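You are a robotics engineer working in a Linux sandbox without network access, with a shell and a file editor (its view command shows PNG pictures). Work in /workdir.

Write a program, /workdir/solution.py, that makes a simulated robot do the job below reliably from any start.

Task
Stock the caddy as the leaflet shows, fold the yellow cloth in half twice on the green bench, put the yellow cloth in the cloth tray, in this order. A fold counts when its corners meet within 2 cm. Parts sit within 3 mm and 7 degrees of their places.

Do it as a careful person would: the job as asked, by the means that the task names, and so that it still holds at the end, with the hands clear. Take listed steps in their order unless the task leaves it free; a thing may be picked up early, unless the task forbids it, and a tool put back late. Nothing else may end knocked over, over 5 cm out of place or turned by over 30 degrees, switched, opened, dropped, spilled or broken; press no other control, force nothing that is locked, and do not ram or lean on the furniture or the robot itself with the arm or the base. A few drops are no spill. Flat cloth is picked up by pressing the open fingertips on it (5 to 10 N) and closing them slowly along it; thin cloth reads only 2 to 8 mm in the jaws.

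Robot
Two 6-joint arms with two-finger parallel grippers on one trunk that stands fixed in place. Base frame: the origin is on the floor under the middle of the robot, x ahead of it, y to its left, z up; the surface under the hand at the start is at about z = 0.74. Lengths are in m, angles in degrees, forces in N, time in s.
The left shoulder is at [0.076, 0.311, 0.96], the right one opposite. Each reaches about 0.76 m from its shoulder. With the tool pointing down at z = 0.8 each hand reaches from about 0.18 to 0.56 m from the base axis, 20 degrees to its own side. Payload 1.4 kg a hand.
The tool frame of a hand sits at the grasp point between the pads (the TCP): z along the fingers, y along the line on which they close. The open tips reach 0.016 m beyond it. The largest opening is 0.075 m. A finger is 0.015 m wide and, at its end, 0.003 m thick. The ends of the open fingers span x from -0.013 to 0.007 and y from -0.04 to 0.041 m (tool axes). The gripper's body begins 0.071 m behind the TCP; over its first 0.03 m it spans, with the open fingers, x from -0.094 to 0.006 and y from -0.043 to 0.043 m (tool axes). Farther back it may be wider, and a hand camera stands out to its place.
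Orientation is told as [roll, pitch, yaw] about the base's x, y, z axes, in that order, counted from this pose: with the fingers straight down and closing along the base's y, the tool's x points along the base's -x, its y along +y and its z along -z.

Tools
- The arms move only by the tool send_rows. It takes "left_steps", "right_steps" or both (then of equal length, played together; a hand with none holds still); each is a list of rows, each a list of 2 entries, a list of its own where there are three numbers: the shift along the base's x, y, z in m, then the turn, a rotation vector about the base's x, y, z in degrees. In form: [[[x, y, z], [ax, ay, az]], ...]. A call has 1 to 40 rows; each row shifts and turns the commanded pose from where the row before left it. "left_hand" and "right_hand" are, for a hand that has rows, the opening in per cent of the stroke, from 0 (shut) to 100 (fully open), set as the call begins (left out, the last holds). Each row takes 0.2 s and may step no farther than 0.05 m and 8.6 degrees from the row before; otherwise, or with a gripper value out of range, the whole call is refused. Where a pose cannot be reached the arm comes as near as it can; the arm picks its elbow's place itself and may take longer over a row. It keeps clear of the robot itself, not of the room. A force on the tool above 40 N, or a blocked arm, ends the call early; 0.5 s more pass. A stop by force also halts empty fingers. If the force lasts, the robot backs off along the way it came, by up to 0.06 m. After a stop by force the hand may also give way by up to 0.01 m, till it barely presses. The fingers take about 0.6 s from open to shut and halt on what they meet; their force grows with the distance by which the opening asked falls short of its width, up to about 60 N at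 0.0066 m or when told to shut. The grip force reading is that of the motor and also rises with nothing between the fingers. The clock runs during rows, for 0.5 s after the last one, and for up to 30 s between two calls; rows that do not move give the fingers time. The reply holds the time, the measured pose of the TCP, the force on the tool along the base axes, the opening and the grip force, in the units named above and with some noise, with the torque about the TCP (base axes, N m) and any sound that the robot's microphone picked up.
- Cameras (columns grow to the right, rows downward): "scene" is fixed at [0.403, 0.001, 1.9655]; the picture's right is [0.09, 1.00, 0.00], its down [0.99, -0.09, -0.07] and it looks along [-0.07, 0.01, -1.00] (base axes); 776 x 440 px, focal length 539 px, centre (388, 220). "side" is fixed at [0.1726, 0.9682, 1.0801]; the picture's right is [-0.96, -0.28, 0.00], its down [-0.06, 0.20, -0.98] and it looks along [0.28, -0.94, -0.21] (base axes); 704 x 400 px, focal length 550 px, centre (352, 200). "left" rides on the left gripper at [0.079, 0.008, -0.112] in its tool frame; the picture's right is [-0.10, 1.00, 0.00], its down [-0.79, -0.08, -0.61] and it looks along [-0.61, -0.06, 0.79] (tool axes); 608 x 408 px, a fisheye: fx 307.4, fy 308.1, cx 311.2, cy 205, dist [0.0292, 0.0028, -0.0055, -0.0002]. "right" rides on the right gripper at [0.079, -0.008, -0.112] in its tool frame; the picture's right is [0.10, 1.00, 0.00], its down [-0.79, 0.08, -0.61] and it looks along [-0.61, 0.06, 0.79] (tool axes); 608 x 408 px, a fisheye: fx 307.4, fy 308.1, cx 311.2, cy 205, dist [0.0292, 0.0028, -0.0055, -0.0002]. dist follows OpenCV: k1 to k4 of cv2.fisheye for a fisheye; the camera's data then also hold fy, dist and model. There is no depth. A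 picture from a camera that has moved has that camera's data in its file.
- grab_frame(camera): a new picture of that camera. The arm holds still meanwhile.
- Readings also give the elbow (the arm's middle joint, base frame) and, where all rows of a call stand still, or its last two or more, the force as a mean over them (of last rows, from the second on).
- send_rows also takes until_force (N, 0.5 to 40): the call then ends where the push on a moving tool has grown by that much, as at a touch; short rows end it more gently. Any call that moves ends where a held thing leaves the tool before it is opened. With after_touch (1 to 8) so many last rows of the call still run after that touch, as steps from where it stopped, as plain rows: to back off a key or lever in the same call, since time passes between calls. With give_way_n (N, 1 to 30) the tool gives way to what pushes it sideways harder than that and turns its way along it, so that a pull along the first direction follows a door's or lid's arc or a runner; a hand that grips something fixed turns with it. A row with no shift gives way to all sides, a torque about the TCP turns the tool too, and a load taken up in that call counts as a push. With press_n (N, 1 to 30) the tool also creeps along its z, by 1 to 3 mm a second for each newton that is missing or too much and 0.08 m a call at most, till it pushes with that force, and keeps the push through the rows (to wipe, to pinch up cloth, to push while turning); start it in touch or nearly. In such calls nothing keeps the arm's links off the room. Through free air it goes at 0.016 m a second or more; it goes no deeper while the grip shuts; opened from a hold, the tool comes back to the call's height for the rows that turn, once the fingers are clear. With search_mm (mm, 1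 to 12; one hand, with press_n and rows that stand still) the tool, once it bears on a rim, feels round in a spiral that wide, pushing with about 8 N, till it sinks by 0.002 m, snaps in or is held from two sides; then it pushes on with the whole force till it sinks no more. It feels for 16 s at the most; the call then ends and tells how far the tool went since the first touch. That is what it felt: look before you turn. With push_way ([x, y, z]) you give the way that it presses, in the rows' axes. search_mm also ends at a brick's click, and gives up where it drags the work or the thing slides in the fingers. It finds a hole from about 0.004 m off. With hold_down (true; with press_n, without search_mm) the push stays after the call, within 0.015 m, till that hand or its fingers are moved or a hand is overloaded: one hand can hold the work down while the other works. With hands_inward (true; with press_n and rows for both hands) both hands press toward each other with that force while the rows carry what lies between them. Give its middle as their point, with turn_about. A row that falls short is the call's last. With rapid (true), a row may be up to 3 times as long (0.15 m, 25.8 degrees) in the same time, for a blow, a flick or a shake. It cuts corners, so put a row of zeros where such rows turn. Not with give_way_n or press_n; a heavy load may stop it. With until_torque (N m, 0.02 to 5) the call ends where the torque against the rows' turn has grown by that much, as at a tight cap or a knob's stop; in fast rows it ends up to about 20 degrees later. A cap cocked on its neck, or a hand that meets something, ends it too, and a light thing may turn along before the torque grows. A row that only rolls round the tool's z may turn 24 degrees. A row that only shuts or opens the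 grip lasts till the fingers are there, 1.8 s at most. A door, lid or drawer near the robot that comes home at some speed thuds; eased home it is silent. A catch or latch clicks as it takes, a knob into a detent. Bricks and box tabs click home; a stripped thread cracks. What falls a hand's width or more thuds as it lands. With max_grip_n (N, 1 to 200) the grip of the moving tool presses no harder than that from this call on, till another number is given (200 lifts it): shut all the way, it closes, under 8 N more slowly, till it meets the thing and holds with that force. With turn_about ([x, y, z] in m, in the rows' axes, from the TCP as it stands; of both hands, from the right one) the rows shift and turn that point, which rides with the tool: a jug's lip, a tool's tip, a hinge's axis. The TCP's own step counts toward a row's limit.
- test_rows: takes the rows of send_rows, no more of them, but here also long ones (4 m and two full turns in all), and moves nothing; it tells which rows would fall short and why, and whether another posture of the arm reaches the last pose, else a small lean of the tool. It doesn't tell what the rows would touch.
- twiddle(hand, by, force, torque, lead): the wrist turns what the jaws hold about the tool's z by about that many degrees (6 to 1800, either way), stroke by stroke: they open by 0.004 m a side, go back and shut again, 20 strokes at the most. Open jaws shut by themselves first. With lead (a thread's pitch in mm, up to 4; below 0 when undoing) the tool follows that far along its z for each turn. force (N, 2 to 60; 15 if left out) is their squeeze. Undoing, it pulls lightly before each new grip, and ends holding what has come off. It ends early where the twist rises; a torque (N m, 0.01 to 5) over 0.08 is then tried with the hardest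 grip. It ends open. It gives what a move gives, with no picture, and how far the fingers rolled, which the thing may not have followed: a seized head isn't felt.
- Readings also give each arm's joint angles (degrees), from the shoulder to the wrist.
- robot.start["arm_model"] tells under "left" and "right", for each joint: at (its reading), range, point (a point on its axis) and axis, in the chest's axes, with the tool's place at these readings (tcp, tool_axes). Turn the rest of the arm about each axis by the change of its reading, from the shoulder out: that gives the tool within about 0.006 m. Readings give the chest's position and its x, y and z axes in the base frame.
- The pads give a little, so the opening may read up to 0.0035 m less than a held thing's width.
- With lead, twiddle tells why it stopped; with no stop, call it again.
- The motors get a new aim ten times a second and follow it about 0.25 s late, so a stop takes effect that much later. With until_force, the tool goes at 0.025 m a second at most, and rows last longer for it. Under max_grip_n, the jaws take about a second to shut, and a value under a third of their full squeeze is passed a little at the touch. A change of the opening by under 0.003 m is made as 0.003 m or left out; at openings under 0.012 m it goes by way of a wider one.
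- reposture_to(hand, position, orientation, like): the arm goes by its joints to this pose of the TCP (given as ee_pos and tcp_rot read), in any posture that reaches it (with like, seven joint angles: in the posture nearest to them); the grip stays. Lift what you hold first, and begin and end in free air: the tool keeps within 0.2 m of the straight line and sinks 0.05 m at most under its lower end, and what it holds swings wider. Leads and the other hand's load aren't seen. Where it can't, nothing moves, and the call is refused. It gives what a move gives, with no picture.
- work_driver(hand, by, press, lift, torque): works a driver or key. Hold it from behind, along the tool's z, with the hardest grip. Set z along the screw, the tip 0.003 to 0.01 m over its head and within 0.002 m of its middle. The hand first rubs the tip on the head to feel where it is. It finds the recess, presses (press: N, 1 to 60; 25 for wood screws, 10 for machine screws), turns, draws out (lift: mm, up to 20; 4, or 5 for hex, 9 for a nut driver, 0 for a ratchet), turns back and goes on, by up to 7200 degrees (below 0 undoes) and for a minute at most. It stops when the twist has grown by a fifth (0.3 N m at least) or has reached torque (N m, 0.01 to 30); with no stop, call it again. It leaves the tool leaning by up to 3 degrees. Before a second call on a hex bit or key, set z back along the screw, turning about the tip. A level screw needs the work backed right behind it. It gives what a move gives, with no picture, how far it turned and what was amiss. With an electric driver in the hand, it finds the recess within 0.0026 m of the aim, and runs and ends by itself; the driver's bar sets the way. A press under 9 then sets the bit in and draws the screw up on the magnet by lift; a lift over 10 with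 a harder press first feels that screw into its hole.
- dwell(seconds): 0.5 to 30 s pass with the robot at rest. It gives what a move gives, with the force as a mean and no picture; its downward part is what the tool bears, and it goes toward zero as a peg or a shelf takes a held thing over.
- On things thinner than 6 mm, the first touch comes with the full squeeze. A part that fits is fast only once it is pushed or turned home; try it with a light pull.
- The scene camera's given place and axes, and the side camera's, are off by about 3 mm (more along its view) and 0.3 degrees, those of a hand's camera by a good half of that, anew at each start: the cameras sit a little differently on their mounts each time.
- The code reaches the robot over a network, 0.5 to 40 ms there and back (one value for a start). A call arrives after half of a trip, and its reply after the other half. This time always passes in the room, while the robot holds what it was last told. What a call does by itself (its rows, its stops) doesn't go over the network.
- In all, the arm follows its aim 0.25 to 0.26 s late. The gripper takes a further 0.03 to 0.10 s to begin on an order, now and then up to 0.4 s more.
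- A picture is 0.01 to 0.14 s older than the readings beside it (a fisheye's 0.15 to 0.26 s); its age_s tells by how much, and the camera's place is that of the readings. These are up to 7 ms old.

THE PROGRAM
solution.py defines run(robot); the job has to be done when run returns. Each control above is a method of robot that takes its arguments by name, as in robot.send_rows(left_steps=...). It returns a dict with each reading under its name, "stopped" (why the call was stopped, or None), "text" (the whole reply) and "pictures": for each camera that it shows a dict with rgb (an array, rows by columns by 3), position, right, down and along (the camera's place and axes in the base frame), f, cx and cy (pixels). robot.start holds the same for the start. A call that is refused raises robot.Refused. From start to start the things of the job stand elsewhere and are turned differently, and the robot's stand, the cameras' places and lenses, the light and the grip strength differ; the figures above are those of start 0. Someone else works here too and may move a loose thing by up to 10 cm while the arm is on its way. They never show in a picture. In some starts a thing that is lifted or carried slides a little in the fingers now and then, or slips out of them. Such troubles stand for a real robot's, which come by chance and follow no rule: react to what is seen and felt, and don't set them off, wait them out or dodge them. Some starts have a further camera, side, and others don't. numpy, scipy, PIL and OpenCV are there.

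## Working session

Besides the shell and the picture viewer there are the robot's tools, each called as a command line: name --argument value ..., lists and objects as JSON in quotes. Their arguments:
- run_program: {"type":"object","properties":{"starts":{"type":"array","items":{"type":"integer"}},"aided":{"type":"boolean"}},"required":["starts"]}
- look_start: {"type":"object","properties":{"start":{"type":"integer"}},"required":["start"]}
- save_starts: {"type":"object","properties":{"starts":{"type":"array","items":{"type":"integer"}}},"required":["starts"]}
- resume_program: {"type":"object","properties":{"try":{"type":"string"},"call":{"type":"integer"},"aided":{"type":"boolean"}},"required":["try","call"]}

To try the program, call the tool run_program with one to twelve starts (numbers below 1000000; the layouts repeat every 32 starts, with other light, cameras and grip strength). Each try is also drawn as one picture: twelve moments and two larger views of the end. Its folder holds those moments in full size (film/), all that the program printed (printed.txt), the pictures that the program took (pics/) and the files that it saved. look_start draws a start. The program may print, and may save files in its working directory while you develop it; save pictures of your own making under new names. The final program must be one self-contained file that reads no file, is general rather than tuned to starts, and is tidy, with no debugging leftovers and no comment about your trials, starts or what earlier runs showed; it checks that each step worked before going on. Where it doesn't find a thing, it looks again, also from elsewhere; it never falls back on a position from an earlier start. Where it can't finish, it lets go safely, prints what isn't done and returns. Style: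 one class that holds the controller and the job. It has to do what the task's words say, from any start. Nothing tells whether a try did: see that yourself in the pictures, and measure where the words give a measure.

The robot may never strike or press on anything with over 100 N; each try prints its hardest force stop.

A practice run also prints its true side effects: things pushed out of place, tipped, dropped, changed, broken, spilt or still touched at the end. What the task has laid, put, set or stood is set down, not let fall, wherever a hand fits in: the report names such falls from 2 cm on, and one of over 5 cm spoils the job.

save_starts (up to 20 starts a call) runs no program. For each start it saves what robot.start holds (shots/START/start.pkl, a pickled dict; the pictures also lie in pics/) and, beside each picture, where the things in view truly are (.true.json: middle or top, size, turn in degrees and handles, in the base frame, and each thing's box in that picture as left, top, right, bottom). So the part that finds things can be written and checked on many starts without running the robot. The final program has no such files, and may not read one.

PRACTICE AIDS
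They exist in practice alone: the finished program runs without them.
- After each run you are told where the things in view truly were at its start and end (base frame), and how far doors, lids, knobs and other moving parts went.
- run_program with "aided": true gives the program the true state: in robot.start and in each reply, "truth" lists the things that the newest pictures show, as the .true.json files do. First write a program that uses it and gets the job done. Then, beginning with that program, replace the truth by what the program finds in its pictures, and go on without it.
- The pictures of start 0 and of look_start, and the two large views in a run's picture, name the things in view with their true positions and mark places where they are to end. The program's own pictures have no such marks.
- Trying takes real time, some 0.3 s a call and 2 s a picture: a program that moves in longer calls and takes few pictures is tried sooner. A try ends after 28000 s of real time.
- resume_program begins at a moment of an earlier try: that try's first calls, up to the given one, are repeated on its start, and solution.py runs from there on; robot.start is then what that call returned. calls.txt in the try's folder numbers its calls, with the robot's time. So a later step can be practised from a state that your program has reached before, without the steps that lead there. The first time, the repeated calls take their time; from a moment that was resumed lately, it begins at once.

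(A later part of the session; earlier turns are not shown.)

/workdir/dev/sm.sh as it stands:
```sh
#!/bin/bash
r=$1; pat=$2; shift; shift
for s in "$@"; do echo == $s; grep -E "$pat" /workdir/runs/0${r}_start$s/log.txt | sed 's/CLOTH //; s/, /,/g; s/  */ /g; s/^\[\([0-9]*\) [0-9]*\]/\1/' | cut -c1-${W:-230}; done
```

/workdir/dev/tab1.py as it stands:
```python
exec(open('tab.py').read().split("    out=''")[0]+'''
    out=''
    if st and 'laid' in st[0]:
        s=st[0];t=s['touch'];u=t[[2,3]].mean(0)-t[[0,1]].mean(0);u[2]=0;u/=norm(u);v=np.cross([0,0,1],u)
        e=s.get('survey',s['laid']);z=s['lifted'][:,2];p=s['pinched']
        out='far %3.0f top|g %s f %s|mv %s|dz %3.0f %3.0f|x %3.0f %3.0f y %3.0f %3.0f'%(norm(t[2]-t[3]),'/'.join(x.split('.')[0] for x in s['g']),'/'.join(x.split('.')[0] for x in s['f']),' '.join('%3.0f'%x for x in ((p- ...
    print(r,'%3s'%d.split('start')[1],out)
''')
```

run_program --starts '[3,35,67,10,42,19,51,7,39,29,5,24]' --aided true

```text
start 3: the program ran to its end; ended at 201 s after 112 calls; force stops 0; side effects: none; picture: runs/034_start3/film.png
truly, at the start (base frame, m): caddy middle [0.551, 0.327, 0.757], turned 92.0 degrees; blue tissue pack middle [0.369, 0.578, 0.775], turned -3.0 degrees; red air blower middle [0.496, 0.544, 0.797], turned -48.0 degrees; dropper bottle middle [0.377, 0.332, 0.787], turned 12.0 degrees; purple inspection torch middle [0.445, 0.308, 0.775], turned 104.0 degrees; swab tube middle [0.417, 0.39, 0.779], turned 87.0 degrees; finger cot jar middle [0.325, 0.434, 0.77], turned 38.0 degrees; yellow cloth middle [0.471, 0.031, 0.742], its own corners [[0.326, 0.181, 0.741], [0.321, -0.115, 0.741], [0.617, -0.104, 0.741], [0.622, 0.163, 0.741]], 95% lying open; green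 bench top [0.68, 0.05, 0.74], turned 90.0 degrees; cloth tray top [0.537, -0.242, 0.744], turned 102.0 degrees; cloth tray middle [0.537, -0.242, 0.751], turned -78.0 degrees
truly, at the end (base frame, m): caddy middle [0.551, 0.327, 0.757], turned 92.0 degrees; blue tissue pack middle [0.369, 0.578, 0.775], turned -3.0 degrees; red air blower middle [0.496, 0.544, 0.797], turned -48.0 degrees; dropper bottle middle [0.377, 0.332, 0.787], turned 12.0 degrees; purple inspection torch middle [0.445, 0.308, 0.775], turned 104.0 degrees; swab tube middle [0.417, 0.39, 0.779], turned 87.0 degrees; finger cot jar middle [0.325, 0.434, 0.77], turned 38.0 degrees; yellow cloth middle [0.538, -0.226, 0.751], its own corners [[0.618, -0.287, 0.746], [0.626, -0.28, 0.748], [0.624, -0.263, 0.748], [0.596, -0.28, 0.745]], 26% lying open; green bench top [0.68, 0.05, 0.74], turned 90.0 degrees; cloth tray top [0.537, -0.241, 0.744], turned 102.0 degrees
F1 [10, -4, 0] [-2, -3, -2]
F1 [9, -5, 0] [0, -5, -2]
  S FOLD2 [[4, 7, -1], [2, 6, 3], [-11, -9, 1], [5, -4, -3]] 21 top 0.767
  S TRAY [[0, 10, -1], [-9, 4, 1], [-11, -13, 1], [20, -2, -2]] 33 top 0.773

start 35: the program ran to its end; ended at 235 s after 143 calls; force stops 0; side effects: none; picture: runs/034_start35/film.png
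truly, at the start (base frame, m): caddy middle [0.551, 0.327, 0.757], turned 92.0 degrees; blue tissue pack middle [0.369, 0.579, 0.775], turned -3.0 degrees; red air blower middle [0.496, 0.544, 0.797], turned -48.0 degrees; dropper bottle middle [0.377, 0.333, 0.787], turned 12.0 degrees; purple inspection torch middle [0.444, 0.308, 0.775], turned 104.0 degrees; swab tube middle [0.417, 0.39, 0.779], turned 87.0 degrees; finger cot jar middle [0.325, 0.434, 0.77], turned 38.0 degrees; yellow cloth middle [0.471, 0.031, 0.742], its own corners [[0.326, 0.182, 0.741], [0.321, -0.114, 0.741], [0.617, -0.104, 0.741], [0.622, 0.163, 0.741]], 95% lying open; green bench top [0.68, 0.05, 0.74], turned 90.0 degrees; cloth tray top [0.537, -0.241, 0.744], turned 102.0 degrees; cloth tray middle [0.537, -0.241, 0.751], turned -78.0 degrees
truly, at the end (base frame, m): caddy middle [0.551, 0.327, 0.757], turned 92.0 degrees; blue tissue pack middle [0.369, 0.579, 0.775], turned -3.0 degrees; red air blower middle [0.496, 0.544, 0.797], turned -48.0 degrees; dropper bottle middle [0.377, 0.333, 0.787], turned 12.0 degrees; purple inspection torch middle [0.444, 0.308, 0.775], turned 104.0 degrees; swab tube middle [0.417, 0.39, 0.779], turned 87.0 degrees; finger cot jar middle [0.325, 0.434, 0.77], turned 38.0 degrees; yellow cloth middle [0.459, -0.002, 0.744], its own corners [[0.546, 0.054, 0.741], [0.548, 0.044, 0.744], [0.54, 0.052, 0.746], [0.529, 0.066, 0.741]], 27% lying open; green bench top [0.68, 0.05, 0.74], turned 90.0 degrees; cloth tray top [0.537, -0.241, 0.744], turned 102.0 degrees
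F1 [9, -3, 0] [0, -1, -2]
F1 [7, -6, 0] [0, -4, -2]
  S FOLD2 [[-1, 4, -2], [8, 7, 1], [2, 3, 3], [-9, -14, -2]] 28 top 0.765
  S TRAY [[-1, 5, -2], [8, 9, 1], [2, 0, 3], [-10, -14, -2]] 29 top 0.761

start 67: the program ran to its end; ended at 223 s after 119 calls; force stops 0; side effects: none; picture: runs/034_start67/film.png
truly, at the start (base frame, m): caddy middle [0.551, 0.327, 0.757], turned 92.0 degrees; blue tissue pack middle [0.369, 0.578, 0.775], turned -3.0 degrees; red air blower middle [0.496, 0.544, 0.797], turned -48.0 degrees; dropper bottle middle [0.377, 0.332, 0.787], turned 12.0 degrees; purple inspection torch middle [0.445, 0.308, 0.775], turned 104.0 degrees; swab tube middle [0.417, 0.39, 0.779], turned 87.0 degrees; finger cot jar middle [0.325, 0.434, 0.77], turned 38.0 degrees; yellow cloth middle [0.471, 0.031, 0.742], its own corners [[0.326, 0.181, 0.741], [0.321, -0.115, 0.741], [0.617, -0.104, 0.741], [0.622, 0.163, 0.741]], 95% lying open; green bench top [0.68, 0.05, 0.74], turned 90.0 degrees; cloth tray top [0.537, -0.242, 0.744], turned 102.0 degrees; cloth tray middle [0.537, -0.242, 0.751], turned -78.0 degrees
truly, at the end (base frame, m): caddy middle [0.551, 0.327, 0.757], turned 92.0 degrees; blue tissue pack middle [0.369, 0.578, 0.775], turned -3.0 degrees; red air blower middle [0.496, 0.544, 0.797], turned -48.0 degrees; dropper bottle middle [0.377, 0.332, 0.787], turned 12.0 degrees; purple inspection torch middle [0.445, 0.308, 0.775], turned 104.0 degrees; swab tube middle [0.417, 0.39, 0.779], turned 87.0 degrees; finger cot jar middle [0.325, 0.434, 0.77], turned 38.0 degrees; yellow cloth middle [0.538, -0.221, 0.75], its own corners [[0.621, -0.266, 0.745], [0.616, -0.281, 0.753], [0.621, -0.274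, 0.751], [0.603, -0.296, 0.746]], 26% lying open; green bench top [0.68, 0.05, 0.74], turned 90.0 degrees; cloth tray top [0.537, -0.242, 0.744], turned 102.0 degrees
F1 [10, -5, 0] [-1, -4, -2]
F1 [10, -6, 0] [-2, -5, -2]
  S FOLD2 [[-13, -10, 0], [20, 19, 2], [10, 12, 0], [-17, -21, -2]] 55 top 0.758
  S TRAY [[-8, -12, -4], [0, 2, 4], [-6, -4, 2], [14, 15, -3]] 35 top 0.768

start 10: the program ran to its end; ended at 240 s after 119 calls; force stops 0; side effects: none; picture: runs/034_start10/film.png
truly, at the start (base frame, m): caddy middle [0.67, 0.238, 0.757], turned 75.0 degrees; blue tissue pack middle [0.498, 0.405, 0.775], turned -140.0 degrees; red air blower middle [0.507, 0.227, 0.797], turned 137.0 degrees; dropper bottle middle [0.409, 0.38, 0.787], turned 135.0 degrees; purple inspection torch middle [0.526, 0.155, 0.775], turned -29.0 degrees; swab tube middle [0.462, 0.164, 0.779], turned -123.0 degrees; finger cot jar middle [0.405, 0.234, 0.77], turned 8.0 degrees; yellow cloth middle [0.601, -0.083, 0.742], its own corners [[0.459, 0.07, 0.741], [0.449, -0.226, 0.741], [0.744, -0.221, 0.741], [0.754, 0.046, 0.741]], 94% lying open; green bench top [0.73, -0.05, 0.74], turned 90.0 degrees; cloth tray top [0.573, -0.418, 0.744], turned 97.0 degrees
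truly, at the end (base frame, m): caddy middle [0.67, 0.238, 0.757], turned 75.0 degrees; blue tissue pack middle [0.498, 0.405, 0.775], turned -140.0 degrees; red air blower middle [0.507, 0.227, 0.797], turned 137.0 degrees; dropper bottle middle [0.409, 0.38, 0.787], turned 135.0 degrees; purple inspection torch middle [0.526, 0.155, 0.775], turned -29.0 degrees; swab tube middle [0.462, 0.164, 0.779], turned -123.0 degrees; finger cot jar middle [0.405, 0.234, 0.77], turned 8.0 degrees; yellow cloth middle [0.566, -0.419, 0.754], its own corners [[0.592, -0.521, 0.745], [0.596, -0.522, 0.753], [0.631, -0.496, 0.745], [0.647, -0.417, 0.748]], 28% lying open; green bench top [0.73, -0.05, 0.74], turned 90.0 degrees; cloth tray top [0.573, -0.418, 0.744], turned 97.0 degrees; cloth tray middle [0.573, -0.418, 0.751], turned -83.0 degrees
F1 [14, -16, 0] [-21, -17, 0]
F1 [13, -17, 0] [-20, -16, 0]
  S FOLD2 [[79, -19, -2], [1, 47, 4], [-40, 13, -2], [-41, -41, -1]] 123 top 0.774
  S TRAY [[19, 36, -3], [15, 36, 5], [-15, 5, -3], [-19, -76, 0]] 118 top 0.773

start 42: the program ran to its end; ended at 239 s after 119 calls; force stops 0; side effects: none; picture: runs/034_start42/film.png
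truly, at the start (base frame, m): caddy middle [0.67, 0.238, 0.757], turned 75.0 degrees; blue tissue pack middle [0.497, 0.405, 0.775], turned -139.0 degrees; red air blower middle [0.507, 0.227, 0.797], turned 137.0 degrees; dropper bottle middle [0.408, 0.38, 0.787], turned 135.0 degrees; purple inspection torch middle [0.526, 0.155, 0.775], turned -29.0 degrees; swab tube middle [0.462, 0.164, 0.779], turned -123.0 degrees; finger cot jar middle [0.405, 0.234, 0.77], turned 8.0 degrees; yellow cloth middle [0.601, -0.083, 0.742], its own corners [[0.459, 0.07, 0.741], [0.449, -0.225, 0.741], [0.744, -0.22, 0.741], [0.754, 0.046, 0.741]], 94% lying open; green bench top [0.73, -0.05, 0.74], turned 90.0 degrees; cloth tray top [0.573, -0.418, 0.744], turned 97.0 degrees
truly, at the end (base frame, m): caddy middle [0.67, 0.238, 0.757], turned 75.0 degrees; blue tissue pack middle [0.497, 0.405, 0.775], turned -139.0 degrees; red air blower middle [0.507, 0.227, 0.797], turned 137.0 degrees; dropper bottle middle [0.408, 0.38, 0.787], turned 135.0 degrees; purple inspection torch middle [0.526, 0.155, 0.775], turned -29.0 degrees; swab tube middle [0.462, 0.164, 0.779], turned -123.0 degrees; finger cot jar middle [0.405, 0.234, 0.77], turned 8.0 degrees; yellow cloth middle [0.571, -0.406, 0.754], its own corners [[0.64, -0.479, 0.745], [0.642, -0.476, 0.747], [0.666, -0.45, 0.745], [0.632, -0.449, 0.745]], 26% lying open; green bench top [0.73, -0.05, 0.74], turned 90.0 degrees; cloth tray top [0.573, -0.418, 0.744], turned 97.0 degrees; cloth tray middle [0.573, -0.418, 0.751], turned -83.0 degrees
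F1 [11, -7, 0] [-2, -8, -2]
F1 [12, -7, 0] [-2, -7, -2]
  S FOLD2 [[12, 10, 0], [-1, 9, 0], [-12, 2, 2], [1, -21, 0]] 32 top 0.784
  S TRAY [[7, 15, 0], [5, 12, 2], [-23, -11, 0], [11, -16, 0]] 39 top 0.791

start 19: the program ran to its end; ended at 240 s after 119 calls; force stops 0; side effects: none; picture: runs/034_start19/film.png
truly, at the start (base frame, m): caddy middle [0.698, 0.357, 0.757], turned -88.0 degrees; blue tissue pack middle [0.523, 0.41, 0.775], turned -113.0 degrees; red air blower middle [0.421, 0.367, 0.797], turned 42.0 degrees; dropper bottle middle [0.451, 0.275, 0.787], turned -1.0 degrees; purple inspection torch middle [0.411, 0.49, 0.775], turned 164.0 degrees; swab tube middle [0.499, 0.317, 0.779], turned 59.0 degrees; finger cot jar middle [0.585, 0.281, 0.77], turned 53.0 degrees; yellow cloth middle [0.593, 0.027, 0.742], its own corners [[0.424, 0.15, 0.741], [0.471, -0.142, 0.741], [0.76, -0.081, 0.741], [0.718, 0.183, 0.741]], 95% lying open; green bench top [0.73, 0.05, 0.74], turned 90.0 degrees; cloth tray top [0.532, -0.316, 0.744], turned 75.0 degrees
truly, at the end (base frame, m): caddy middle [0.698, 0.357, 0.757], turned -88.0 degrees; blue tissue pack middle [0.523, 0.41, 0.775], turned -113.0 degrees; red air blower middle [0.421, 0.367, 0.797], turned 42.0 degrees; dropper bottle middle [0.451, 0.275, 0.787], turned -1.0 degrees; purple inspection torch middle [0.411, 0.49, 0.775], turned 164.0 degrees; swab tube middle [0.499, 0.317, 0.779], turned 59.0 degrees; finger cot jar middle [0.585, 0.281, 0.77], turned 53.0 degrees; yellow cloth middle [0.522, -0.317, 0.753], its own corners [[0.567, -0.407, 0.745], [0.568, -0.408, 0.749], [0.567, -0.401, 0.75], [0.571, -0.384, 0.745]], 25% lying open; green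 bench top [0.73, 0.05, 0.74], turned 90.0 degrees; cloth tray top [0.532, -0.316, 0.744], turned 75.0 degrees; cloth tray middle [0.532, -0.316, 0.751], turned -105.0 degrees
F1 [-3, -9, -2] [-29, -8, -1]
F1 [-3, -8, -2] [-28, -8, -1]
  S FOLD2 [[1, 4, -1], [-3, 9, 1], [6, 7, 2], [-3, -19, -1]] 28 top 0.775
  S TRAY [[-1, 7, -2], [-2, 8, 2], [1, 1, 3], [2, -16, -2]] 25 top 0.769

start 51: the program ran to its end; ended at 275 s after 149 calls; force stops 0; side effects: none; picture: runs/034_start51/film.png
truly, at the start (base frame, m): caddy middle [0.698, 0.357, 0.757], turned -88.0 degrees; blue tissue pack middle [0.523, 0.41, 0.775], turned -113.0 degrees; red air blower middle [0.421, 0.367, 0.797], turned 42.0 degrees; dropper bottle middle [0.451, 0.275, 0.787], turned -1.0 degrees; purple inspection torch middle [0.411, 0.49, 0.775], turned 164.0 degrees; swab tube middle [0.499, 0.317, 0.779], turned 59.0 degrees; finger cot jar middle [0.585, 0.281, 0.77], turned 53.0 degrees; yellow cloth middle [0.593, 0.027, 0.742], its own corners [[0.424, 0.15, 0.741], [0.471, -0.142, 0.741], [0.76, -0.081, 0.741], [0.718, 0.183, 0.741]], 95% lying open; green bench top [0.73, 0.05, 0.74], turned 90.0 degrees; cloth tray top [0.532, -0.316, 0.744], turned 75.0 degrees; cloth tray middle [0.532, -0.316, 0.751], turned -105.0 degrees
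truly, at the end (base frame, m): caddy middle [0.698, 0.357, 0.757], turned -88.0 degrees; blue tissue pack middle [0.523, 0.41, 0.775], turned -113.0 degrees; red air blower middle [0.421, 0.367, 0.797], turned 42.0 degrees; dropper bottle middle [0.451, 0.275, 0.787], turned -1.0 degrees; purple inspection torch middle [0.411, 0.49, 0.775], turned 164.0 degrees; swab tube middle [0.499, 0.317, 0.779], turned 59.0 degrees; finger cot jar middle [0.585, 0.281, 0.77], turned 53.0 degrees; yellow cloth middle [0.467, -0.029, 0.744], its own corners [[0.561, 0.013, 0.743], [0.559, 0.007, 0.745], [0.549, 0.023, 0.746], [0.553, 0.017, 0.741]], 27% lying open; green bench top [0.73, 0.05, 0.74], turned 90.0 degrees; cloth tray top [0.532, -0.316, 0.744], turned 75.0 degrees; cloth tray middle [0.532, -0.316, 0.751], turned -105.0 degrees
F1 [-1, 1, -2] [-2, 2, -2]
F1 [-1, 2, -1] [-1, 2, -2]
  S FOLD2 [[0, 5, -2], [6, 6, 2], [-6, -6, 2], [0, -5, -2]] 17 top 0.76
  S TRAY [[0, 6, -1], [6, 6, 1], [-6, -9, 2], [-1, -3, -3]] 19 top 0.76

start 7: the program ran to its end; ended at 236 s after 143 calls; force stops 0; side effects: none; picture: runs/034_start7/film.png
truly, at the start (base frame, m): caddy middle [0.574, 0.314, 0.757], turned 98.0 degrees; blue tissue pack middle [0.458, 0.481, 0.775], turned 38.0 degrees; red air blower middle [0.371, 0.548, 0.797], turned 51.0 degrees; dropper bottle middle [0.38, 0.383, 0.787], turned 57.0 degrees; purple inspection torch middle [0.302, 0.396, 0.775], turned -173.0 degrees; swab tube middle [0.286, 0.45, 0.779], turned 27.0 degrees; finger cot jar middle [0.385, 0.454, 0.77], turned -137.0 degrees; yellow cloth middle [0.488, 0.025, 0.742], its own corners [[0.329, 0.161, 0.741], [0.353, -0.134, 0.741], [0.646, -0.095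, 0.741], [0.625, 0.171, 0.741]], 95% lying open; green bench top [0.63, 0.05, 0.74], turned 90.0 degrees; cloth tray top [0.421, -0.315, 0.744], turned 101.0 degrees; cloth tray middle [0.421, -0.315, 0.751], turned -79.0 degrees
truly, at the end (base frame, m): caddy middle [0.574, 0.314, 0.757], turned 98.0 degrees; blue tissue pack middle [0.458, 0.481, 0.775], turned 38.0 degrees; red air blower middle [0.371, 0.548, 0.797], turned 51.0 degrees; dropper bottle middle [0.38, 0.383, 0.787], turned 57.0 degrees; purple inspection torch middle [0.302, 0.396, 0.775], turned -173.0 degrees; swab tube middle [0.286, 0.45, 0.779], turned 27.0 degrees; finger cot jar middle [0.385, 0.454, 0.77], turned -137.0 degrees; yellow cloth middle [0.447, -0.073, 0.749], its own corners [[0.443, -0.097, 0.741], [0.537, -0.163, 0.744], [0.535, 0.02, 0.741], [0.522, -0.012, 0.741]], 34% lying open; green bench top [0.63, 0.05, 0.74], turned 90.0 degrees; cloth tray top [0.421, -0.315, 0.744], turned 101.0 degrees; cloth tray middle [0.421, -0.315, 0.751], turned -79.0 degrees
F1 [14, -9, 0] [-3, -9, -2]
F1 [14, -8, 0] [-2, -8, -2]
  S FOLD2 [[67, -33, 0], [63, 81, 2], [-82, -29, 0], [-48, -19, 0]] 181 top 0.775
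  S TRAY [[66, -34, -1], [65, 81, 2], [-82, -28, -1], [-49, -20, -1]] 183 top 0.776

start 39: the program ran to its end; ended at 214 s after 113 calls; force stops 0; side effects: none; picture: runs/034_start39/film.png
truly, at the start (base frame, m): caddy middle [0.574, 0.314, 0.757], turned 98.0 degrees; blue tissue pack middle [0.458, 0.481, 0.775], turned 38.0 degrees; red air blower middle [0.371, 0.548, 0.797], turned 51.0 degrees; dropper bottle middle [0.38, 0.383, 0.787], turned 57.0 degrees; purple inspection torch middle [0.302, 0.396, 0.775], turned -173.0 degrees; swab tube middle [0.286, 0.45, 0.779], turned 27.0 degrees; finger cot jar middle [0.385, 0.454, 0.77], turned -137.0 degrees; yellow cloth middle [0.488, 0.025, 0.742], its own corners [[0.329, 0.161, 0.741], [0.353, -0.134, 0.741], [0.646, -0.095, 0.741], [0.625, 0.171, 0.741]], 95% lying open; green bench top [0.63, 0.05, 0.74], turned 90.0 degrees; cloth tray top [0.421, -0.315, 0.744], turned 101.0 degrees; cloth tray middle [0.421, -0.315, 0.751], turned -79.0 degrees
truly, at the end (base frame, m): caddy middle [0.574, 0.314, 0.757], turned 98.0 degrees; blue tissue pack middle [0.458, 0.481, 0.775], turned 38.0 degrees; red air blower middle [0.371, 0.548, 0.797], turned 51.0 degrees; dropper bottle middle [0.38, 0.383, 0.787], turned 57.0 degrees; purple inspection torch middle [0.302, 0.396, 0.775], turned -173.0 degrees; swab tube middle [0.286, 0.45, 0.779], turned 27.0 degrees; finger cot jar middle [0.385, 0.454, 0.77], turned -137.0 degrees; yellow cloth middle [0.421, -0.307, 0.75], its own corners [[0.489, -0.362, 0.747], [0.497, -0.374, 0.749], [0.503, -0.362, 0.75], [0.491, -0.383, 0.745]], 26% lying open; green bench top [0.63, 0.05, 0.74], turned 90.0 degrees; cloth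 tray top [0.421, -0.315, 0.744], turned 101.0 degrees; cloth tray middle [0.421, -0.315, 0.751], turned -79.0 degrees
F1 [-3, 1, -1] [-2, 1, -2]
F1 [-2, 2, -1] [-1, 0, -2]
  S FOLD2 [[16, 3, 0], [-15, 3, -1], [-17, -1, 1], [16, -4, -1]] 34 top 0.774
  S TRAY [[5, -9, -1], [-2, 4, 1], [-9, -8, 2], [5, 12, -3]] 25 top 0.768

start 29: the program ran to its end; ended at 227 s after 128 calls; force stops 0; side effects: none; picture: runs/034_start29/film.png
truly, at the start (base frame, m): caddy middle [0.534, 0.373, 0.757], turned -53.0 degrees; blue tissue pack middle [0.345, 0.459, 0.775], turned 62.0 degrees; red air blower middle [0.509, 0.14, 0.797], turned 52.0 degrees; dropper bottle middle [0.343, 0.284, 0.787], turned 119.0 degrees; purple inspection torch middle [0.33, 0.197, 0.775], turned -144.0 degrees; swab tube middle [0.423, 0.214, 0.779], turned 150.0 degrees; finger cot jar middle [0.249, 0.204, 0.77], turned 116.0 degrees; yellow cloth middle [0.425, -0.063, 0.742], its own corners [[0.256, 0.06, 0.741], [0.303, -0.232, 0.741], [0.592, -0.171, 0.741], [0.551, 0.093, 0.741]], 95% lying open; green bench top [0.63, -0.05, 0.74], turned 90.0 degrees; cloth tray top [0.536, -0.376, 0.744], turned 111.0 degrees; red grating case middle [0.4, 0.91, 0.749], turned -98.0 degrees
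truly, at the end (base frame, m): caddy middle [0.534, 0.373, 0.757], turned -53.0 degrees; blue tissue pack middle [0.345, 0.459, 0.775], turned 62.0 degrees; red air blower middle [0.509, 0.141, 0.797], turned 51.0 degrees; dropper bottle middle [0.343, 0.284, 0.787], turned 119.0 degrees; purple inspection torch middle [0.33, 0.197, 0.775], turned -144.0 degrees; swab tube middle [0.423, 0.214, 0.779], turned 150.0 degrees; finger cot jar middle [0.249, 0.204, 0.77], turned 116.0 degrees; yellow cloth middle [0.539, -0.399, 0.759], its own corners [[0.58, -0.372, 0.745], [0.54, -0.42, 0.745], [0.606, -0.408, 0.745], [0.605, -0.419, 0.745]], 24% lying open; green bench top [0.63, -0.05, 0.74], turned 90.0 degrees; cloth tray top [0.536, -0.376, 0.744], turned 111.0 degrees; cloth tray middle [0.536, -0.376, 0.751], turned -69.0 degrees
F1 [-2, -11, -2] [-18, -10, -1]
F1 [-2, -10, -2] [-17, -11, -1]
  S FOLD2 [[32, -38, -5], [72, 48, 12], [-51, -3, -3], [-53, -7, -5]] 137 top 0.788
  S TRAY [[-18, -28, 0], [43, -14, 0], [-16, 17, 0], [-9, 25, 0]] 67 top 0.799

start 5: the program ran to its end; ended at 278 s after 127 calls; force stops 0; side effects: none; picture: runs/034_start5/film.png
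truly, at the start (base frame, m): caddy middle [0.607, 0.167, 0.757], turned 38.0 degrees; blue tissue pack middle [0.38, 0.29, 0.775], turned 171.0 degrees; red air blower middle [0.424, 0.122, 0.797], turned -13.0 degrees; dropper bottle middle [0.349, 0.055, 0.787], turned -2.0 degrees; purple inspection torch middle [0.395, 0.201, 0.775], turned 65.0 degrees; swab tube middle [0.53, 0.014, 0.779], turned -175.0 degrees; finger cot jar middle [0.417, 0.363, 0.77], turned 143.0 degrees; yellow cloth middle [0.563, -0.16, 0.742], its own corners [[0.416, -0.012, 0.741], [0.416, -0.307, 0.741], [0.711, -0.292, 0.741], [0.712, -0.026, 0.741]], 94% lying open; green bench top [0.68, -0.15, 0.74], turned 90.0 degrees; cloth tray top [0.562, -0.51, 0.744], turned 111.0 degrees
truly, at the end (base frame, m): caddy middle [0.693, 0.163, 0.757], turned 35.0 degrees; blue tissue pack middle [0.38, 0.29, 0.775], turned 171.0 degrees; red air blower middle [0.424, 0.122, 0.797], turned -13.0 degrees; dropper bottle middle [0.272, 0.03, 0.756], turned 131.0 degrees; purple inspection torch middle [0.395, 0.201, 0.775], turned 65.0 degrees; swab tube middle [0.494, 0.075, 0.752], turned 84.0 degrees; finger cot jar middle [0.417, 0.363, 0.77], turned 143.0 degrees; yellow cloth middle [0.558, -0.497, 0.752], its own corners [[0.641, -0.547, 0.745], [0.648, -0.552, 0.747], [0.647, -0.543, 0.749], [0.631, -0.52, 0.745]], 25% lying open; green bench top [0.68, -0.15, 0.74], turned 90.0 degrees; cloth tray top [0.56, -0.509, 0.744], turned 111.0 degrees; cloth tray middle [0.56, -0.509, 0.751], turned -69.0 degrees
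F1 [-20, 2, -1] [-11, 3, -1]
F1 [-20, 3, -1] [-11, 3, -1]
F1 [-20, 4, -1] [-11, 3, -1]
  S FOLD2 [[3, -2, -1], [-13, 3, -1], [-5, 0, 3], [16, -1, -1]] 29 top 0.765
  S TRAY [[3, 6, -2], [-2, 13, 0], [-4, 4, 2], [4, -23, -2]] 36 top 0.772

start 24: the program ran to its end; ended at 216 s after 83 calls; force stops 0; side effects: none; picture: runs/034_start24/film.png
truly, at the start (base frame, m): caddy middle [0.549, 0.287, 0.757], turned 99.0 degrees; blue tissue pack middle [0.542, 0.456, 0.775], turned -173.0 degrees; red air blower middle [0.4, 0.199, 0.797], turned 177.0 degrees; dropper bottle middle [0.666, 0.372, 0.787], turned -35.0 degrees; purple inspection torch middle [0.425, 0.272, 0.775], turned 49.0 degrees; swab tube middle [0.454, 0.502, 0.779], turned -55.0 degrees; finger cot jar middle [0.311, 0.156, 0.77], turned 12.0 degrees; yellow cloth middle [0.56, -0.017, 0.742], its own corners [[0.42, 0.138, 0.741], [0.405, -0.157, 0.741], [0.701, -0.157, 0.741], [0.715, 0.11, 0.741]], 95% lying open; green bench top [0.68, 0.0, 0.74], turned 90.0 degrees; cloth tray top [0.46, -0.293, 0.744], turned 104.0 degrees; cloth tray middle [0.46, -0.293, 0.751], turned -76.0 degrees
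truly, at the end (base frame, m): caddy middle [0.549, 0.287, 0.757], turned 99.0 degrees; blue tissue pack middle [0.542, 0.456, 0.775], turned -173.0 degrees; red air blower middle [0.4, 0.199, 0.797], turned 177.0 degrees; dropper bottle middle [0.666, 0.372, 0.787], turned -35.0 degrees; purple inspection torch middle [0.425, 0.272, 0.775], turned 49.0 degrees; swab tube middle [0.454, 0.502, 0.779], turned -55.0 degrees; finger cot jar middle [0.311, 0.156, 0.77], turned 12.0 degrees; yellow cloth middle [0.452, -0.052, 0.741], its own corners [[0.317, 0.046, 0.741], [0.61, -0.014, 0.741], [0.611, -0.015, 0.743], [0.32, 0.048, 0.742]], 52% lying open; green bench top [0.68, 0.0, 0.74], turned 90.0 degrees; cloth tray top [0.46, -0.294, 0.744], turned 104.0 degrees; cloth tray middle [0.46, -0.294, 0.751], turned -76.0 degrees
F1 [3, -2, -1] [-1, 0, -2]
F1 [3, -2, -1] [-1, -2, -2]
F1 [2, -2, -1] [-1, -2, -2]
F1 [3, -3, -1] [-1, -1, -2]
EXC RuntimeError('there is no room to fold the cloth')
```

```bash
cd /workdir/dev; python tab1.py 34; python tab.py 34; W=250 ./sm.sh 34 "HERE|SLIDE|PLAN|PINCH|CLOTH (touch|pinched|lifted|laid)" 7 29
```

```text
34   3 far 270 top|g 10/3/12/4 f 60/11/14|mv  39 -16  23 -14|dz  -6   9|x -10   2 y   3   3
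34   5 far 291 top|g 4/4/11/2 f 88/9/14|mv  25 -20  12 -41|dz  22  14|x  20  11 y  -3  -3
34   7 far 286 top|g 4/4/3/2 f 60/10/9|mv  23 -21  17 -16|dz  -9   6|x -14   3 y   8   9
34  10 far 295 top|g 10/2/12/3 f 92/14/13|mv  33 -19  15 -36|dz  -9  23|x -13  21 y  17  17
34  19 far 297 top|g 11/2/12/3 f 90/11/12|mv  19 -14  15 -38|dz   7  31|x   3  29 y   9   6
34  24 far 298 top|g 9/2/2/2 f 110/13/10|mv  20 -14  18 -13|dz   6   8|x  -3   1 y   2  -0
34  29 far 284 top|g 10/2/10/3 f 60/9/12|mv  18 -15  16 -40|dz   7  21|x   3  19 y  11   9
34  35 far 282 top|g 2/2/8/8 f 60/9/14|mv  42 -20  24 -11|dz  -2   6|x  -9   0 y   2   1
34  39 far 276 top|g 12/4/11/2 f 61/15/11|mv  16 -18  18 -16|dz   7   5|x   3   2 y  -1  -1
34  42 far 296 top|g 11/2/14/2 f 92/15/15|mv  32 -17  14 -17|dz  -7   8|x -11   2 y   7   8
34  51 far 295 top|g 11/2/13/3 f 91/12/15|mv  18 -12  13 -19|dz   7   8|x   1   2 y  -1  -2
34  67 far 296 top|g 10/3/12/4 f 81/13/13|mv  33 -15  20 -13|dz  -5   9|x -10   1 y   5   4
34   3 F1   6   9   5   0|g 15/6/13/2 f 136/17/13|z   1   6   2 -10|x  -4   7   6  -8|y  -5  -4  -2  11| 21 {}
34   5 F1  -3 -21  -3 -11|g 12/4/12/3 f 204/13/17|z   2  -1   4  -4|x  -3  -2   4   1|y -15  -2  13   5| 29 {deep:0.01,sweep:(0.09,0.09,0.06)}
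34   7 F1   8  14   8  -2|g 15/5/18/3 f 137/16/17|z  -8  13  13 -18|x   1 -57  50   6|y  52 -49 -89  86|181 {scoop:(30,),deep:0.002,sweep:(0.05,0.05,0.05)}
34  10 F1  16  13  17 -19|g 12/3/14/3 f 173/13/15|z -23  12  12  -1|x -31 -37  45  22|y  49 -72 -12  35|123 {}
34  19 F1   9  -1   8 -28|g 4/3/19/2 f 167/12/15|z  -9   7   4  -3|x -19   4   9   6|y   4  -1   3  -6| 28 {}
34  24  {scoop:(30,),deep:0.002,sweep:(0.05,0.05,0.05)}
34  29 F1  10  -2  10 -17|g 12/4/15/7 f 141/14/16|z -10  14  12 -16|x   1 -42  37   4|y  53 -26 -78  51|137 {}
34  35 F1   5   6   5   0|g 17/3/14/7 f 134/15/15|z -10   7   4  -2|x -15   4   8   3|y   8   1  -8  -2| 28 {deep:0.01,sweep:(0.09,0.09,0.06)}
34  39 F1  -1  -2   0  -1|g 16/7/15/3 f 140/16/16|z  -0   2   4  -6|x  -7  -1   6   2|y -15 -17  14  17| 34 {deep:0.01,sweep:(0.09,0.09,0.06)}
34  42 F1   8  11   7  -2|g 14/3/15/6 f 171/17/17|z  -6   6   5  -5|x -21   7   9   5|y   2 -14  -0  11| 32 {spot:-0.1,spread:(0.03,0.03),deep:0.01}
34  51 F1  -1  -0  -3  -2|g 14/6/18/3 f 168/15/16|z   4   5   5 -14|x  -5   5   5  -5|y   0  -0  -6   6| 17 {spot:-0.1,spread:(0.03,0.03),deep:0.01}
34  67 F1   5   9   4  -1|g 14/6/13/4 f 159/16/12|z -12  -8  14   6|x -21 -11  19  12|y  17  13 -20  -9| 55 {scoop:(30,),deep:0.002,sweep:(0.05,0.05,0.05)}
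== 7
16 HERE 3.9 [488.7 24.3] 4 [300.7 283. ]
16 PLAN 3.9 [392. -23.1] [15,15]
31 touch [[328,161,741],[349,-136,741],[643,-108,741],[624,177,741]] top 0.754
33 PINCH left soft 4.6 firm 4.6 [ 2.1 -3.9 10.4] right soft 3.7 firm 2.1 [-0.3 2.3 9.1]
35 pinched [[351,168,741],[366,-131,741],[627,-114,741],[602,184,741]] top 0.755
40 lifted [[539,144,776],[560,-154,761],[576,-161,767],[552,136,767]] top 0.907
43 laid [[494,141,741],[530,-155,741],[528,-164,743],[508,134,741]] top 0.757
48 HERE inf [448. -15.] -87 [308.5 147.4]
48 SLIDE 5.0 [420. 0.] -10
55 HERE 4.0 [423.3 -5. ] -14 [310.4 148.4]
55 PLAN 4.0 [398.9 -19.4] [35,35]
70 touch [[290,88,741],[583,30,741],[590,26,743],[301,100,741]] top 0.757
72 PINCH left soft 15.2 firm 5.3 [ 0.4 -0.4 16.5] right soft 18.4 firm 3.2 [-0.3 1. 17.3]
74 pinched [[307,85,741],[563,33,741],[568,28,743],[316,97,741]] top 0.763
79 lifted [[477,-103,741],[556,-130,741],[578,-2,772],[544,-9,762]] top 0.917
82 laid [[445,-96,741],[536,-161,743],[541,20,741],[529,-13,741]] top 0.773
88 PLAN3 1.7 (3,0,2,12,30,40,50,-75,0.4)
97 touch [[442,-98,741],[537,-161,743],[536,20,741],[524,-13,741]] r [394,-43,753] roll -28.8 d [-49,-146,-92,-92] top 0.777
99 PINCH 1.6
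100 pinched [[445,-97,741],[539,-162,743],[542,18,741],[529,-15,741]] r [396,-40,752] roll -28.7 d [-50,-147,-96,-95] top 0.781
111 touch [[445,-97,741],[539,-162,743],[544,17,741],[529,-16,741]] r [403,-44,754] roll -28.9 d [-44,-141,-88,-86] top 0.778
113 PINCH 0.0
114 pinched [[445,-97,741],[539,-162,743],[544,16,741],[529,-16,741]] r [407,-41,753] roll -29.0 d [-43,-140,-86,-84] top 0.777
125 touch [[444,-97,741],[537,-163,743],[537,19,741],[525,-13,741]] r [408,-45,753] roll -28.7 d [-40,-137,-78,-78] top 0.775
127 PINCH 0.2
128 pinched [[444,-97,741],[537,-163,743],[538,19,741],[525,-13,741]] r [411,-43,755] roll -28.9 d [-37,-134,-75,-75] top 0.776
133 lifted [[443,-97,741],[537,-163,744],[535,20,741],[522,-12,741]] top 0.776
138 laid [[443,-97,741],[537,-163,744],[535,20,741],[522,-12,741]] top 0.776
== 29
16 HERE 4.0 [418.7 -64. ] 9 [300.5 283.1]
16 PLAN 4.0 [398.9 -67.1] [15,15]
31 touch [[255,60,741],[300,-234,741],[590,-181,741],[548,100,741]] top 0.754
33 PINCH left soft 10.2 firm 2.8 [ 1.8 -4.2 9.4] right soft 10.6 firm 3.0 [ 0. 4.1 12. ]
35 pinched [[273,63,741],[316,-233,741],[554,-207,741],[534,91,741]] top 0.755
40 lifted [[570,113,766],[614,-180,762],[614,-192,783],[579,105,773]] top 0.914
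43 laid [[518,100,741],[553,-197,742],[536,-209,743],[517,89,743]] top 0.757
49 HERE inf [456.2 -63.7] -83 [312.6 149.5]
49 SLIDE 5.3 [400. -60.] -10
56 HERE 6.0 [405.4 -66.4] -17 [312.6 149.6]
56 PLAN 6.0 [392.2 -41.4] [35,35]
71 touch [[285,50,741],[572,-36,742],[576,-55,743],[294,45,743]] top 0.753
73 PINCH left soft 12.4 firm 4.8 [-1.4 -3.6 14.3] right soft 15.0 firm 7.4 [ 0.2 1. 16.2]
75 pinched [[303,48,741],[556,-27,742],[559,-44,743],[312,43,743]] top 0.759
80 lifted [[488,-84,741],[580,-109,742],[598,-31,770],[581,-30,765]] top 0.912
83 laid [[477,-84,741],[536,-158,758],[545,-25,743],[542,-22,741]] top 0.788
89 PLAN3 1.9 (3,0,2,24,45,40,60,-37,0.5)
98 touch [[478,-84,741],[536,-158,758],[547,-25,743],[543,-22,741]] r [392,-58,757] roll -40.7 d [-50,-124,-69,-64] top 0.788
100 PINCH 1.8
101 pinched [[478,-84,741],[537,-158,757],[547,-25,743],[544,-23,741]] r [393,-59,755] roll -40.7 d [-50,-125,-70,-66] top 0.788
112 touch [[479,-85,741],[540,-158,758],[547,-24,743],[546,-23,741]] r [399,-63,756] roll -40.8 d [-45,-121,-63,-60] top 0.788
114 PINCH 2.4
115 pinched [[480,-86,741],[541,-159,758],[546,-23,743],[545,-23,741]] r [398,-64,753] roll -40.7 d [-48,-124,-65,-63] top 0.787
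118 lifted [[481,-65,741],[522,-138,741],[411,-20,793],[407,-33,785]] top 0.934
123 laid [[580,-372,745],[540,-420,745],[606,-408,745],[605,-419,745]] top 0.8
```

```bash
cd /workdir/src; sed -n '1,110p' b_vision.py; grep -n "def " b_vision.py a_geometry.py; sed -n '/^def room_map/,$p' b_vision.py; cat ../dev/pv.py
```

```text
# ---------------------------------------------------------------- pictures

# A tone is (log red/green, log blue/green, log brightness), each less that of the bench. A colour is
# a streak in the first two, from its pale end to its deep one, with a width and a range of brightness.
COLOURS = {
    "bench": ((0, 0), (0, 0), 0.07, -0.8, 0.35), "grey": ((0.2, 0.11), (0.25, 0.21), 0.07, -1.5, 1.3),
    "white": ((0.2, 0.11), (0.23, 0.2), 0.1, 0.2, 1.5), "label": ((0.19, 0.07), (0.13, 0.31), 0.09, -0.8, 0.4),
    "black": ((0.07, 0.04), (0.25, 0.11), 0.17, -3, -0.65), "murky": ((0.02, -0.04), (0.42, -0.19), 0.12, -1.9, -0.6),
    "brown": ((0.35, -0.04), (0.74, -0.34), 0.13, -2, -0.45), "yellow": ((0.32, -0.42), (0.34, -0.9), 0.17, -1, 0.7),
    "orange": ((0.7, -0.28), (0.9, -1.0), 0.14, -0.9, 0.6), "red": ((0.72, -0.02), (1.27, -0.16), 0.15, -1.8, 0.1),
    "purple": ((0.16, 0.3), (0.54, 0.81), 0.11, -1.6, -0.3), "blue": ((-0.06, 0.45), (-0.38, 0.91), 0.17, -1.5, 0.4),
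    "green": ((-0.22, -0.14), (-0.58, -0.39), 0.11, -1.2, 0.3),
}


def likeness(tones, colour, shade=0.0):
    """How well tones match a colour, from 0 to 1. shade is how much darker it may be than in the open."""
    pale, deep, width, darkest, brightest = COLOURS[colour]
    red, blue, light = tones[..., 0] - pale[0], tones[..., 1] - pale[1], tones[..., 2]
    dr, db = deep[0] - pale[0], deep[1] - pale[1]
    depth = np.clip((red * dr + blue * db) / (dr ** 2 + db ** 2 + 1e-9), 0, 1)
    aside = np.maximum(np.hypot(red - depth * dr, blue - depth * db) - width, 0)
    return np.exp(-((aside / 0.04) ** 2 + ((light - np.clip(light, darkest - shade, brightest)) / 0.15) ** 2) / 2)


def camera_pose(picture):
    return pose(picture["position"], Rotation.from_matrix(
        np.array([picture["right"], picture["down"], picture["along"]]).T).as_matrix())


def view_of(picture, usual_tone):
    """A picture made ready for measuring. usual_tone stands in where little of the bench shows."""
    rgb = picture["rgb"].astype(np.float32)
    logs = np.log(cv2.GaussianBlur(rgb, (0, 0), 0.8) + 8)
    tones = np.dstack([logs[..., 0] - logs[..., 1], logs[..., 2] - logs[..., 1], logs.mean(2)])
    bench = (tones[..., 0] < -0.1) & (tones[..., 0] > -0.42) & (tones[..., 1] < 0.02) & (tones[..., 2] > 3.5)
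    tone = np.median(tones[bench], 0) if bench.sum() > 4000 else usual_tone
    tones -= tone
    weight, light = (cv2.blur(cv2.blur(layer.astype(np.float32), (61, 61)), (61, 61))
                     for layer in (bench, bench * tones[..., 2]))
    tones[..., 2] -= light / (weight + 0.01)
    return Bag(image=cv2.GaussianBlur(np.log(rgb + 20), (0, 0), 0.6), tones=tones, tone=tone,
               clear=np.ones(bench.shape, np.uint8), pose=camera_pose(picture), shade=0.0,
               focal=np.array([picture["f"], picture.get("fy", picture["f"])]),
               centre=np.array([picture["cx"], picture["cy"]]),
               fisheye=np.array(picture["dist"]) if picture.get("model") == "fisheye" else None)


def pixels(view, points):
    """Where points, given in the camera's axes, show in its picture."""
    if view.fisheye is None:
        return points[..., :2] / np.maximum(points[..., 2:], 1e-3) * view.focal + view.centre
    aside = np.maximum(np.hypot(points[..., 0], points[..., 1]), 1e-9)
    angle = np.minimum(np.arctan2(aside, points[..., 2]), 1.5)
    bent = angle * np.polyval([*view.fisheye[::-1], 1], angle ** 2)
    return points[..., :2] * (bent / aside)[..., None] * view.focal + view.centre


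def project(view, points):
    return pixels(view, apply(inv(view.pose), points))


def sample(image, spots):
    """The image's values at pixel positions of any shape; zero outside it."""
    flat = spots.reshape(-1, 2).astype(np.float32)
    padded = np.resize(flat, (len(flat) // 1024 + 1, 1024, 2)) if len(flat) else np.zeros((1, 1024, 2), np.float32)
    values = cv2.remap(image, padded, None, cv2.INTER_LINEAR).reshape(-1, *image.shape[2:])
    return values[:len(flat)].reshape(spots.shape[:-1] + image.shape[2:])


def mask_out(view, hulls):
    """Marks the picture's rim and what lies behind convex pieces, given by their corners, as not clear."""
    for corners in hulls:
        points = corners[:, None] + np.linspace(0, 1, 7)[:, None, None, None] * (corners - corners[:, None])
        points = apply(inv(view.pose), points.reshape(-1, 3))
        points = points[unit(points)[:, 2] > 0.3]
        if len(points):
            cv2.fillConvexPoly(view.clear, cv2.convexHull(pixels(view, points).astype(np.int32)), 0)
    if view.fisheye is not None:
        view.clear &= cv2.circle(np.zeros_like(view.clear), tuple(int(c) for c in view.centre), 340, 1, -1)
    view.clear = cv2.erode(view.clear, np.ones((9, 9), np.uint8), borderValue=0)


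def colour_support(view, kind, points, normals, shifts=0, seen=True):
    """How well the colours agree with a kind whose skin lies at points, which may hold many placings."""
    spots = project(view, points) + shifts
    weights = np.maximum((unit(view.pose[:3, 3] - points) * normals).sum(-1) - 0.15, 0) * seen
    total = weights.sum(-1) + 1e-6
    weights = weights * sample(view.clear, spots)
    tones = sample(view.tones, spots)
    matches, shares = [], []
    for colour, band in kind.bands:
        area = weights[..., band].sum(-1)
        matches.append((weights[..., band] * likeness(tones[..., band, :], colour, view.shade)).sum(-1) / (area + 1e-6))
        shares.append(np.minimum(area / total, 0.15) + 1e-6)
    logs = (np.log(np.array(matches) + 0.1) * shares).sum(0) / np.sum(shares, 0)
    return (np.exp(logs) - 0.1) * np.minimum(weights.sum(-1) / total / 0.3, 1)


def contrast(change):
    """The size of a change in the log image, counting colour more than brightness."""
    light = change.mean(-1, keepdims=True)
    return np.sqrt(light[..., 0] ** 2 + 3 * ((change - light) ** 2).sum(-1))


def firmness(slope):
    return slope ** 2 / (slope ** 2 + 0.04 ** 2)

b_vision.py:18:def likeness(tones, colour, shade=0.0):
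b_vision.py:28:def camera_pose(picture):
b_vision.py:33:def view_of(picture, usual_tone):
b_vision.py:51:def pixels(view, points):
b_vision.py:61:def project(view, points):
b_vision.py:65:def sample(image, spots):
b_vision.py:73:def mask_out(view, hulls):
b_vision.py:86:def colour_support(view, kind, points, normals, shifts=0, seen=True):
b_vision.py:102:def contrast(change):
b_vision.py:108:def firmness(slope):
b_vision.py:112:def visible_edges(view, kind, frame, others):
b_vision.py:126:def nearest_edges(offsets, slopes, expected, spread):
b_vision.py:136:def best_shift(view, kind, frame, spots, normals, radius):
b_vision.py:150:def register(view, kind, frame, covariance, others):
b_vision.py:188:def convincing(fit, least=0.33):
b_vision.py:192:def resting(kind, lying):
b_vision.py:201:def resting_doubt(frame, shift, yaw, tipping=0.2 * DEG):
b_vision.py:207:def on_bench(view, points):
b_vision.py:214:def detect(view, kind, places, others, lying=False):
b_vision.py:249:def overlaps(kind, frame, others):
b_vision.py:255:def table_map(view, layer, height=TABLE, cell=CELL):
b_vision.py:262:def room_map(view, *colours):
b_vision.py:270:def largest_patch(mask):
b_vision.py:275:def find_leaflet(view, others):
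b_vision.py:294:def cloth_patch(view):
b_vision.py:312:def corners_of(patch):
a_geometry.py:28:def rot_x(angle):
a_geometry.py:33:def rot_y(angle):
a_geometry.py:38:def rot_z(angle):
a_geometry.py:43:def turn(vector):
a_geometry.py:47:def turn_vector(matrix):
a_geometry.py:51:def pose(position=(0, 0, 0), rotation=np.eye(3)):
a_geometry.py:57:def apply(frame, points):
a_geometry.py:61:def shifted(frame, shift):
a_geometry.py:65:def nudge(twist):
a_geometry.py:69:def difference(start, end):
a_geometry.py:75:def blend(start, end, share):
a_geometry.py:79:def unit(vector):
a_geometry.py:83:def bearing(vector):
a_geometry.py:87:def heading_vector(angle):
a_geometry.py:91:def wrap(angle, period=2 * np.pi):
a_geometry.py:95:def lattice(*axes):
a_geometry.py:113:def chain(hand, q):
a_geometry.py:127:def forward(hand, q):
a_geometry.py:131:def levers(hand, q, point):
a_geometry.py:137:def inverse(hand, tool):
a_geometry.py:153:def joint_margin(q):
a_geometry.py:157:def leaning(heading, tilt):
a_geometry.py:162:def read_tool(reply, hand):
a_geometry.py:167:def row_between(start, end):
a_geometry.py:171:def straight(hand, start, end, count=None):
a_geometry.py:186:def hand_distance(points, opening):
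a_geometry.py:198:def body_margin(hand, tool):
a_geometry.py:208:def hand_hulls(opening):
a_geometry.py:220:def hand_corners(opening):
a_geometry.py:224:def hands_apart(first, second):
a_geometry.py:229:def strain_of(hand, tool, opening, obstacles):
a_geometry.py:247:def arm_hulls(hand, q, opening):
a_geometry.py:257:def solid(profile, at=(0, 0), half=None, bore=None, marks=None):
a_geometry.py:266:def distance(shape, points):
a_geometry.py:280:def midpoints(start, end, step):
a_geometry.py:285:def loop(part, radius, height, step):
a_geometry.py:300:def skin(shape, step):
a_geometry.py:317:def edges(shape, eye, step):
a_geometry.py:321:    def add_line(start, end):
a_geometry.py:350:def hidden(points, eye, bodies):
a_geometry.py:364:def kind_of(shape, paint, step=5 * MM, squeeze=25, **more):
def room_map(view, *colours):
    """A function that tells how far places lie within the part of the bench that shows these colours; outside, below 0."""
    layer, places = table_map(view, np.max([likeness(view.tones, colour) for colour in colours], 0) * view.clear)
    inside = cv2.medianBlur((layer > 0.15).astype(np.uint8), 5)
    depth = CELL * (cv2.distanceTransform(inside, cv2.DIST_L2, 5) - cv2.distanceTransform(1 - inside, cv2.DIST_L2, 5))
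    return lambda points: sample(depth, (points[..., 1::-1] - places[0, 0, 1::-1]) / CELL)


def largest_patch(mask):
    count, labels, stats, _ = cv2.connectedComponentsWithStats(mask.astype(np.uint8))
    return labels == 1 + stats[1:, cv2.CC_STAT_AREA].argmax() if count > 1 else np.zeros(mask.shape, bool)


def find_leaflet(view, others):
    """The four corners of the leaflet that leans back behind the work, foot first, or None."""
    paper, places = table_map(view, likeness(view.tones, "white") * view.clear)
    bench = largest_patch(table_map(view, likeness(view.tones, "bench"))[0] > 0.5).astype(np.uint8)
    cv2.fillConvexPoly(bench, cv2.convexHull(cv2.findNonZero(bench)), 1)
    paper = (paper > 0.3) & (places[..., 0] > 0.56) & (bench > 0)
    for kind, frame in others:
        paper &= (abs(apply(inv(frame), places)[..., :2]) > kind.half + 0.012).any(-1)
    paper = largest_patch(cv2.morphologyEx(paper.astype(np.uint8), cv2.MORPH_CLOSE, np.ones((5, 5), np.uint8)))
    if paper.sum() < 300:
        return None
    hull = cv2.approxPolyDP(cv2.convexHull(places[paper][:, :2].astype(np.float32)), 0.008, True)[:, 0]
    sides = [(a, b) for a, b in zip(hull, np.roll(hull, -1, 0)) if a[1] - b[1] > max(1.7 * abs(a[0] - b[0]), 0.12)]
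    if not sides:
        return None
    foot = np.c_[np.array(min(sides, key=lambda side: side[0][0] + side[1][0])), [TABLE] * 2]
    return np.r_[foot, foot + 0.125 * np.cross(UP, unit(foot[1] - foot[0])) + 0.265 * UP]


def cloth_patch(view):
    """The yellow cloth on the bench: its area, the points of its outline with their normals, and which are in clear view."""
    cell = CELL / 2
    yellow, places = table_map(view, likeness(view.tones, "yellow", view.shade), TABLE + MM, cell)
    clear = table_map(view, view.clear, TABLE + MM, cell)[0] > 0.99
    patch = cv2.morphologyEx(((yellow > 0.5) & clear).astype(np.uint8), cv2.MORPH_CLOSE, np.ones((3, 3), np.uint8))
    contours = cv2.findContours(patch, cv2.RETR_EXTERNAL, cv2.CHAIN_APPROX_NONE)[0]
    areas = np.array([cv2.contourArea(contour) * cell ** 2 for contour in contours])
    if areas.max(initial=0) < 0.001:
        return None
    kept = np.flatnonzero(areas > (0.5 if view.fisheye is None else 0.05) * areas.max())
    columns, rows = np.concatenate([contours[k][:, 0] for k in kept]).T
    free = cv2.erode(clear.astype(np.uint8), np.ones((5, 5), np.uint8))[rows, columns] > 0
    slopes = np.gradient(cv2.GaussianBlur(patch.astype(np.float32), (0, 0), 2))
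    normals = -unit(np.c_[slopes[0][rows, columns], slopes[1][rows, columns], np.zeros(len(rows))])
    return Bag(area=areas[kept].sum(), rim=places[rows, columns] + cell / 2 * normals, normals=normals, free=free)


def corners_of(patch):
    """The corners of the box round a patch of cloth, anticlockwise from the near right one."""
    box = np.c_[cv2.boxPoints(cv2.minAreaRect(patch.rim[:, :2].astype(np.float32))), [TABLE] * 4]
    return box[np.argsort([wrap(bearing(corner - box.mean(0))) for corner in box])]
from ov import *
o=eval('dict(%s)'%(sys.argv[2] if len(sys.argv)>2 else ''));ims=[];W=o.get('w',324)
for run,ms in eval(sys.argv[1]):
    n=0;tr=None
    for k,kw,r in load(run):
        if k not in('state','start'): n+=1
        if k=='grab_frame' and (ms(n,kw['camera']) if callable(ms) else n in ms):
            p=r['pictures'][kw['camera']];im=p['rgb']
            if kw['camera'] in('scene','side'):
                c=[t for t in r.get('truth') or [] if t['name']=='yellow cloth'];c=np.array(c[0]['centre']) if c else np.array([.42,-.08,.74])
                u=geo.proj(p,c);s=o.get('s',.3)*p['f']/norm(c-p['position']);M=np.array([[W/2/s,0,W/2-u[0]*W/2/s],[0,W/2/s,W*.336-u[1]*W/2/s]])
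                im=cv2.warpAffine(im,M,(W,int(W*.671)),flags=cv2.INTER_CUBIC)
            else:
                if 'crop' in o: x=o['crop'];im=im[x[1]:x[3],x[0]:x[2]]
                im=cv2.resize(im,(W,int(W*.671)),interpolation=cv2.INTER_AREA)
            im=np.ascontiguousarray((255*(im/255.)**.8).astype(np.uint8));cv2.putText(im,'%s %d %s'%(run,n,kw['camera'][:2]),(3,14),0,.45,(255,255,255),1);ims.append(im)
geo.save(geo.grid(ims[:o.get('n',24)],1300//W),'a');print(len(ims))
```

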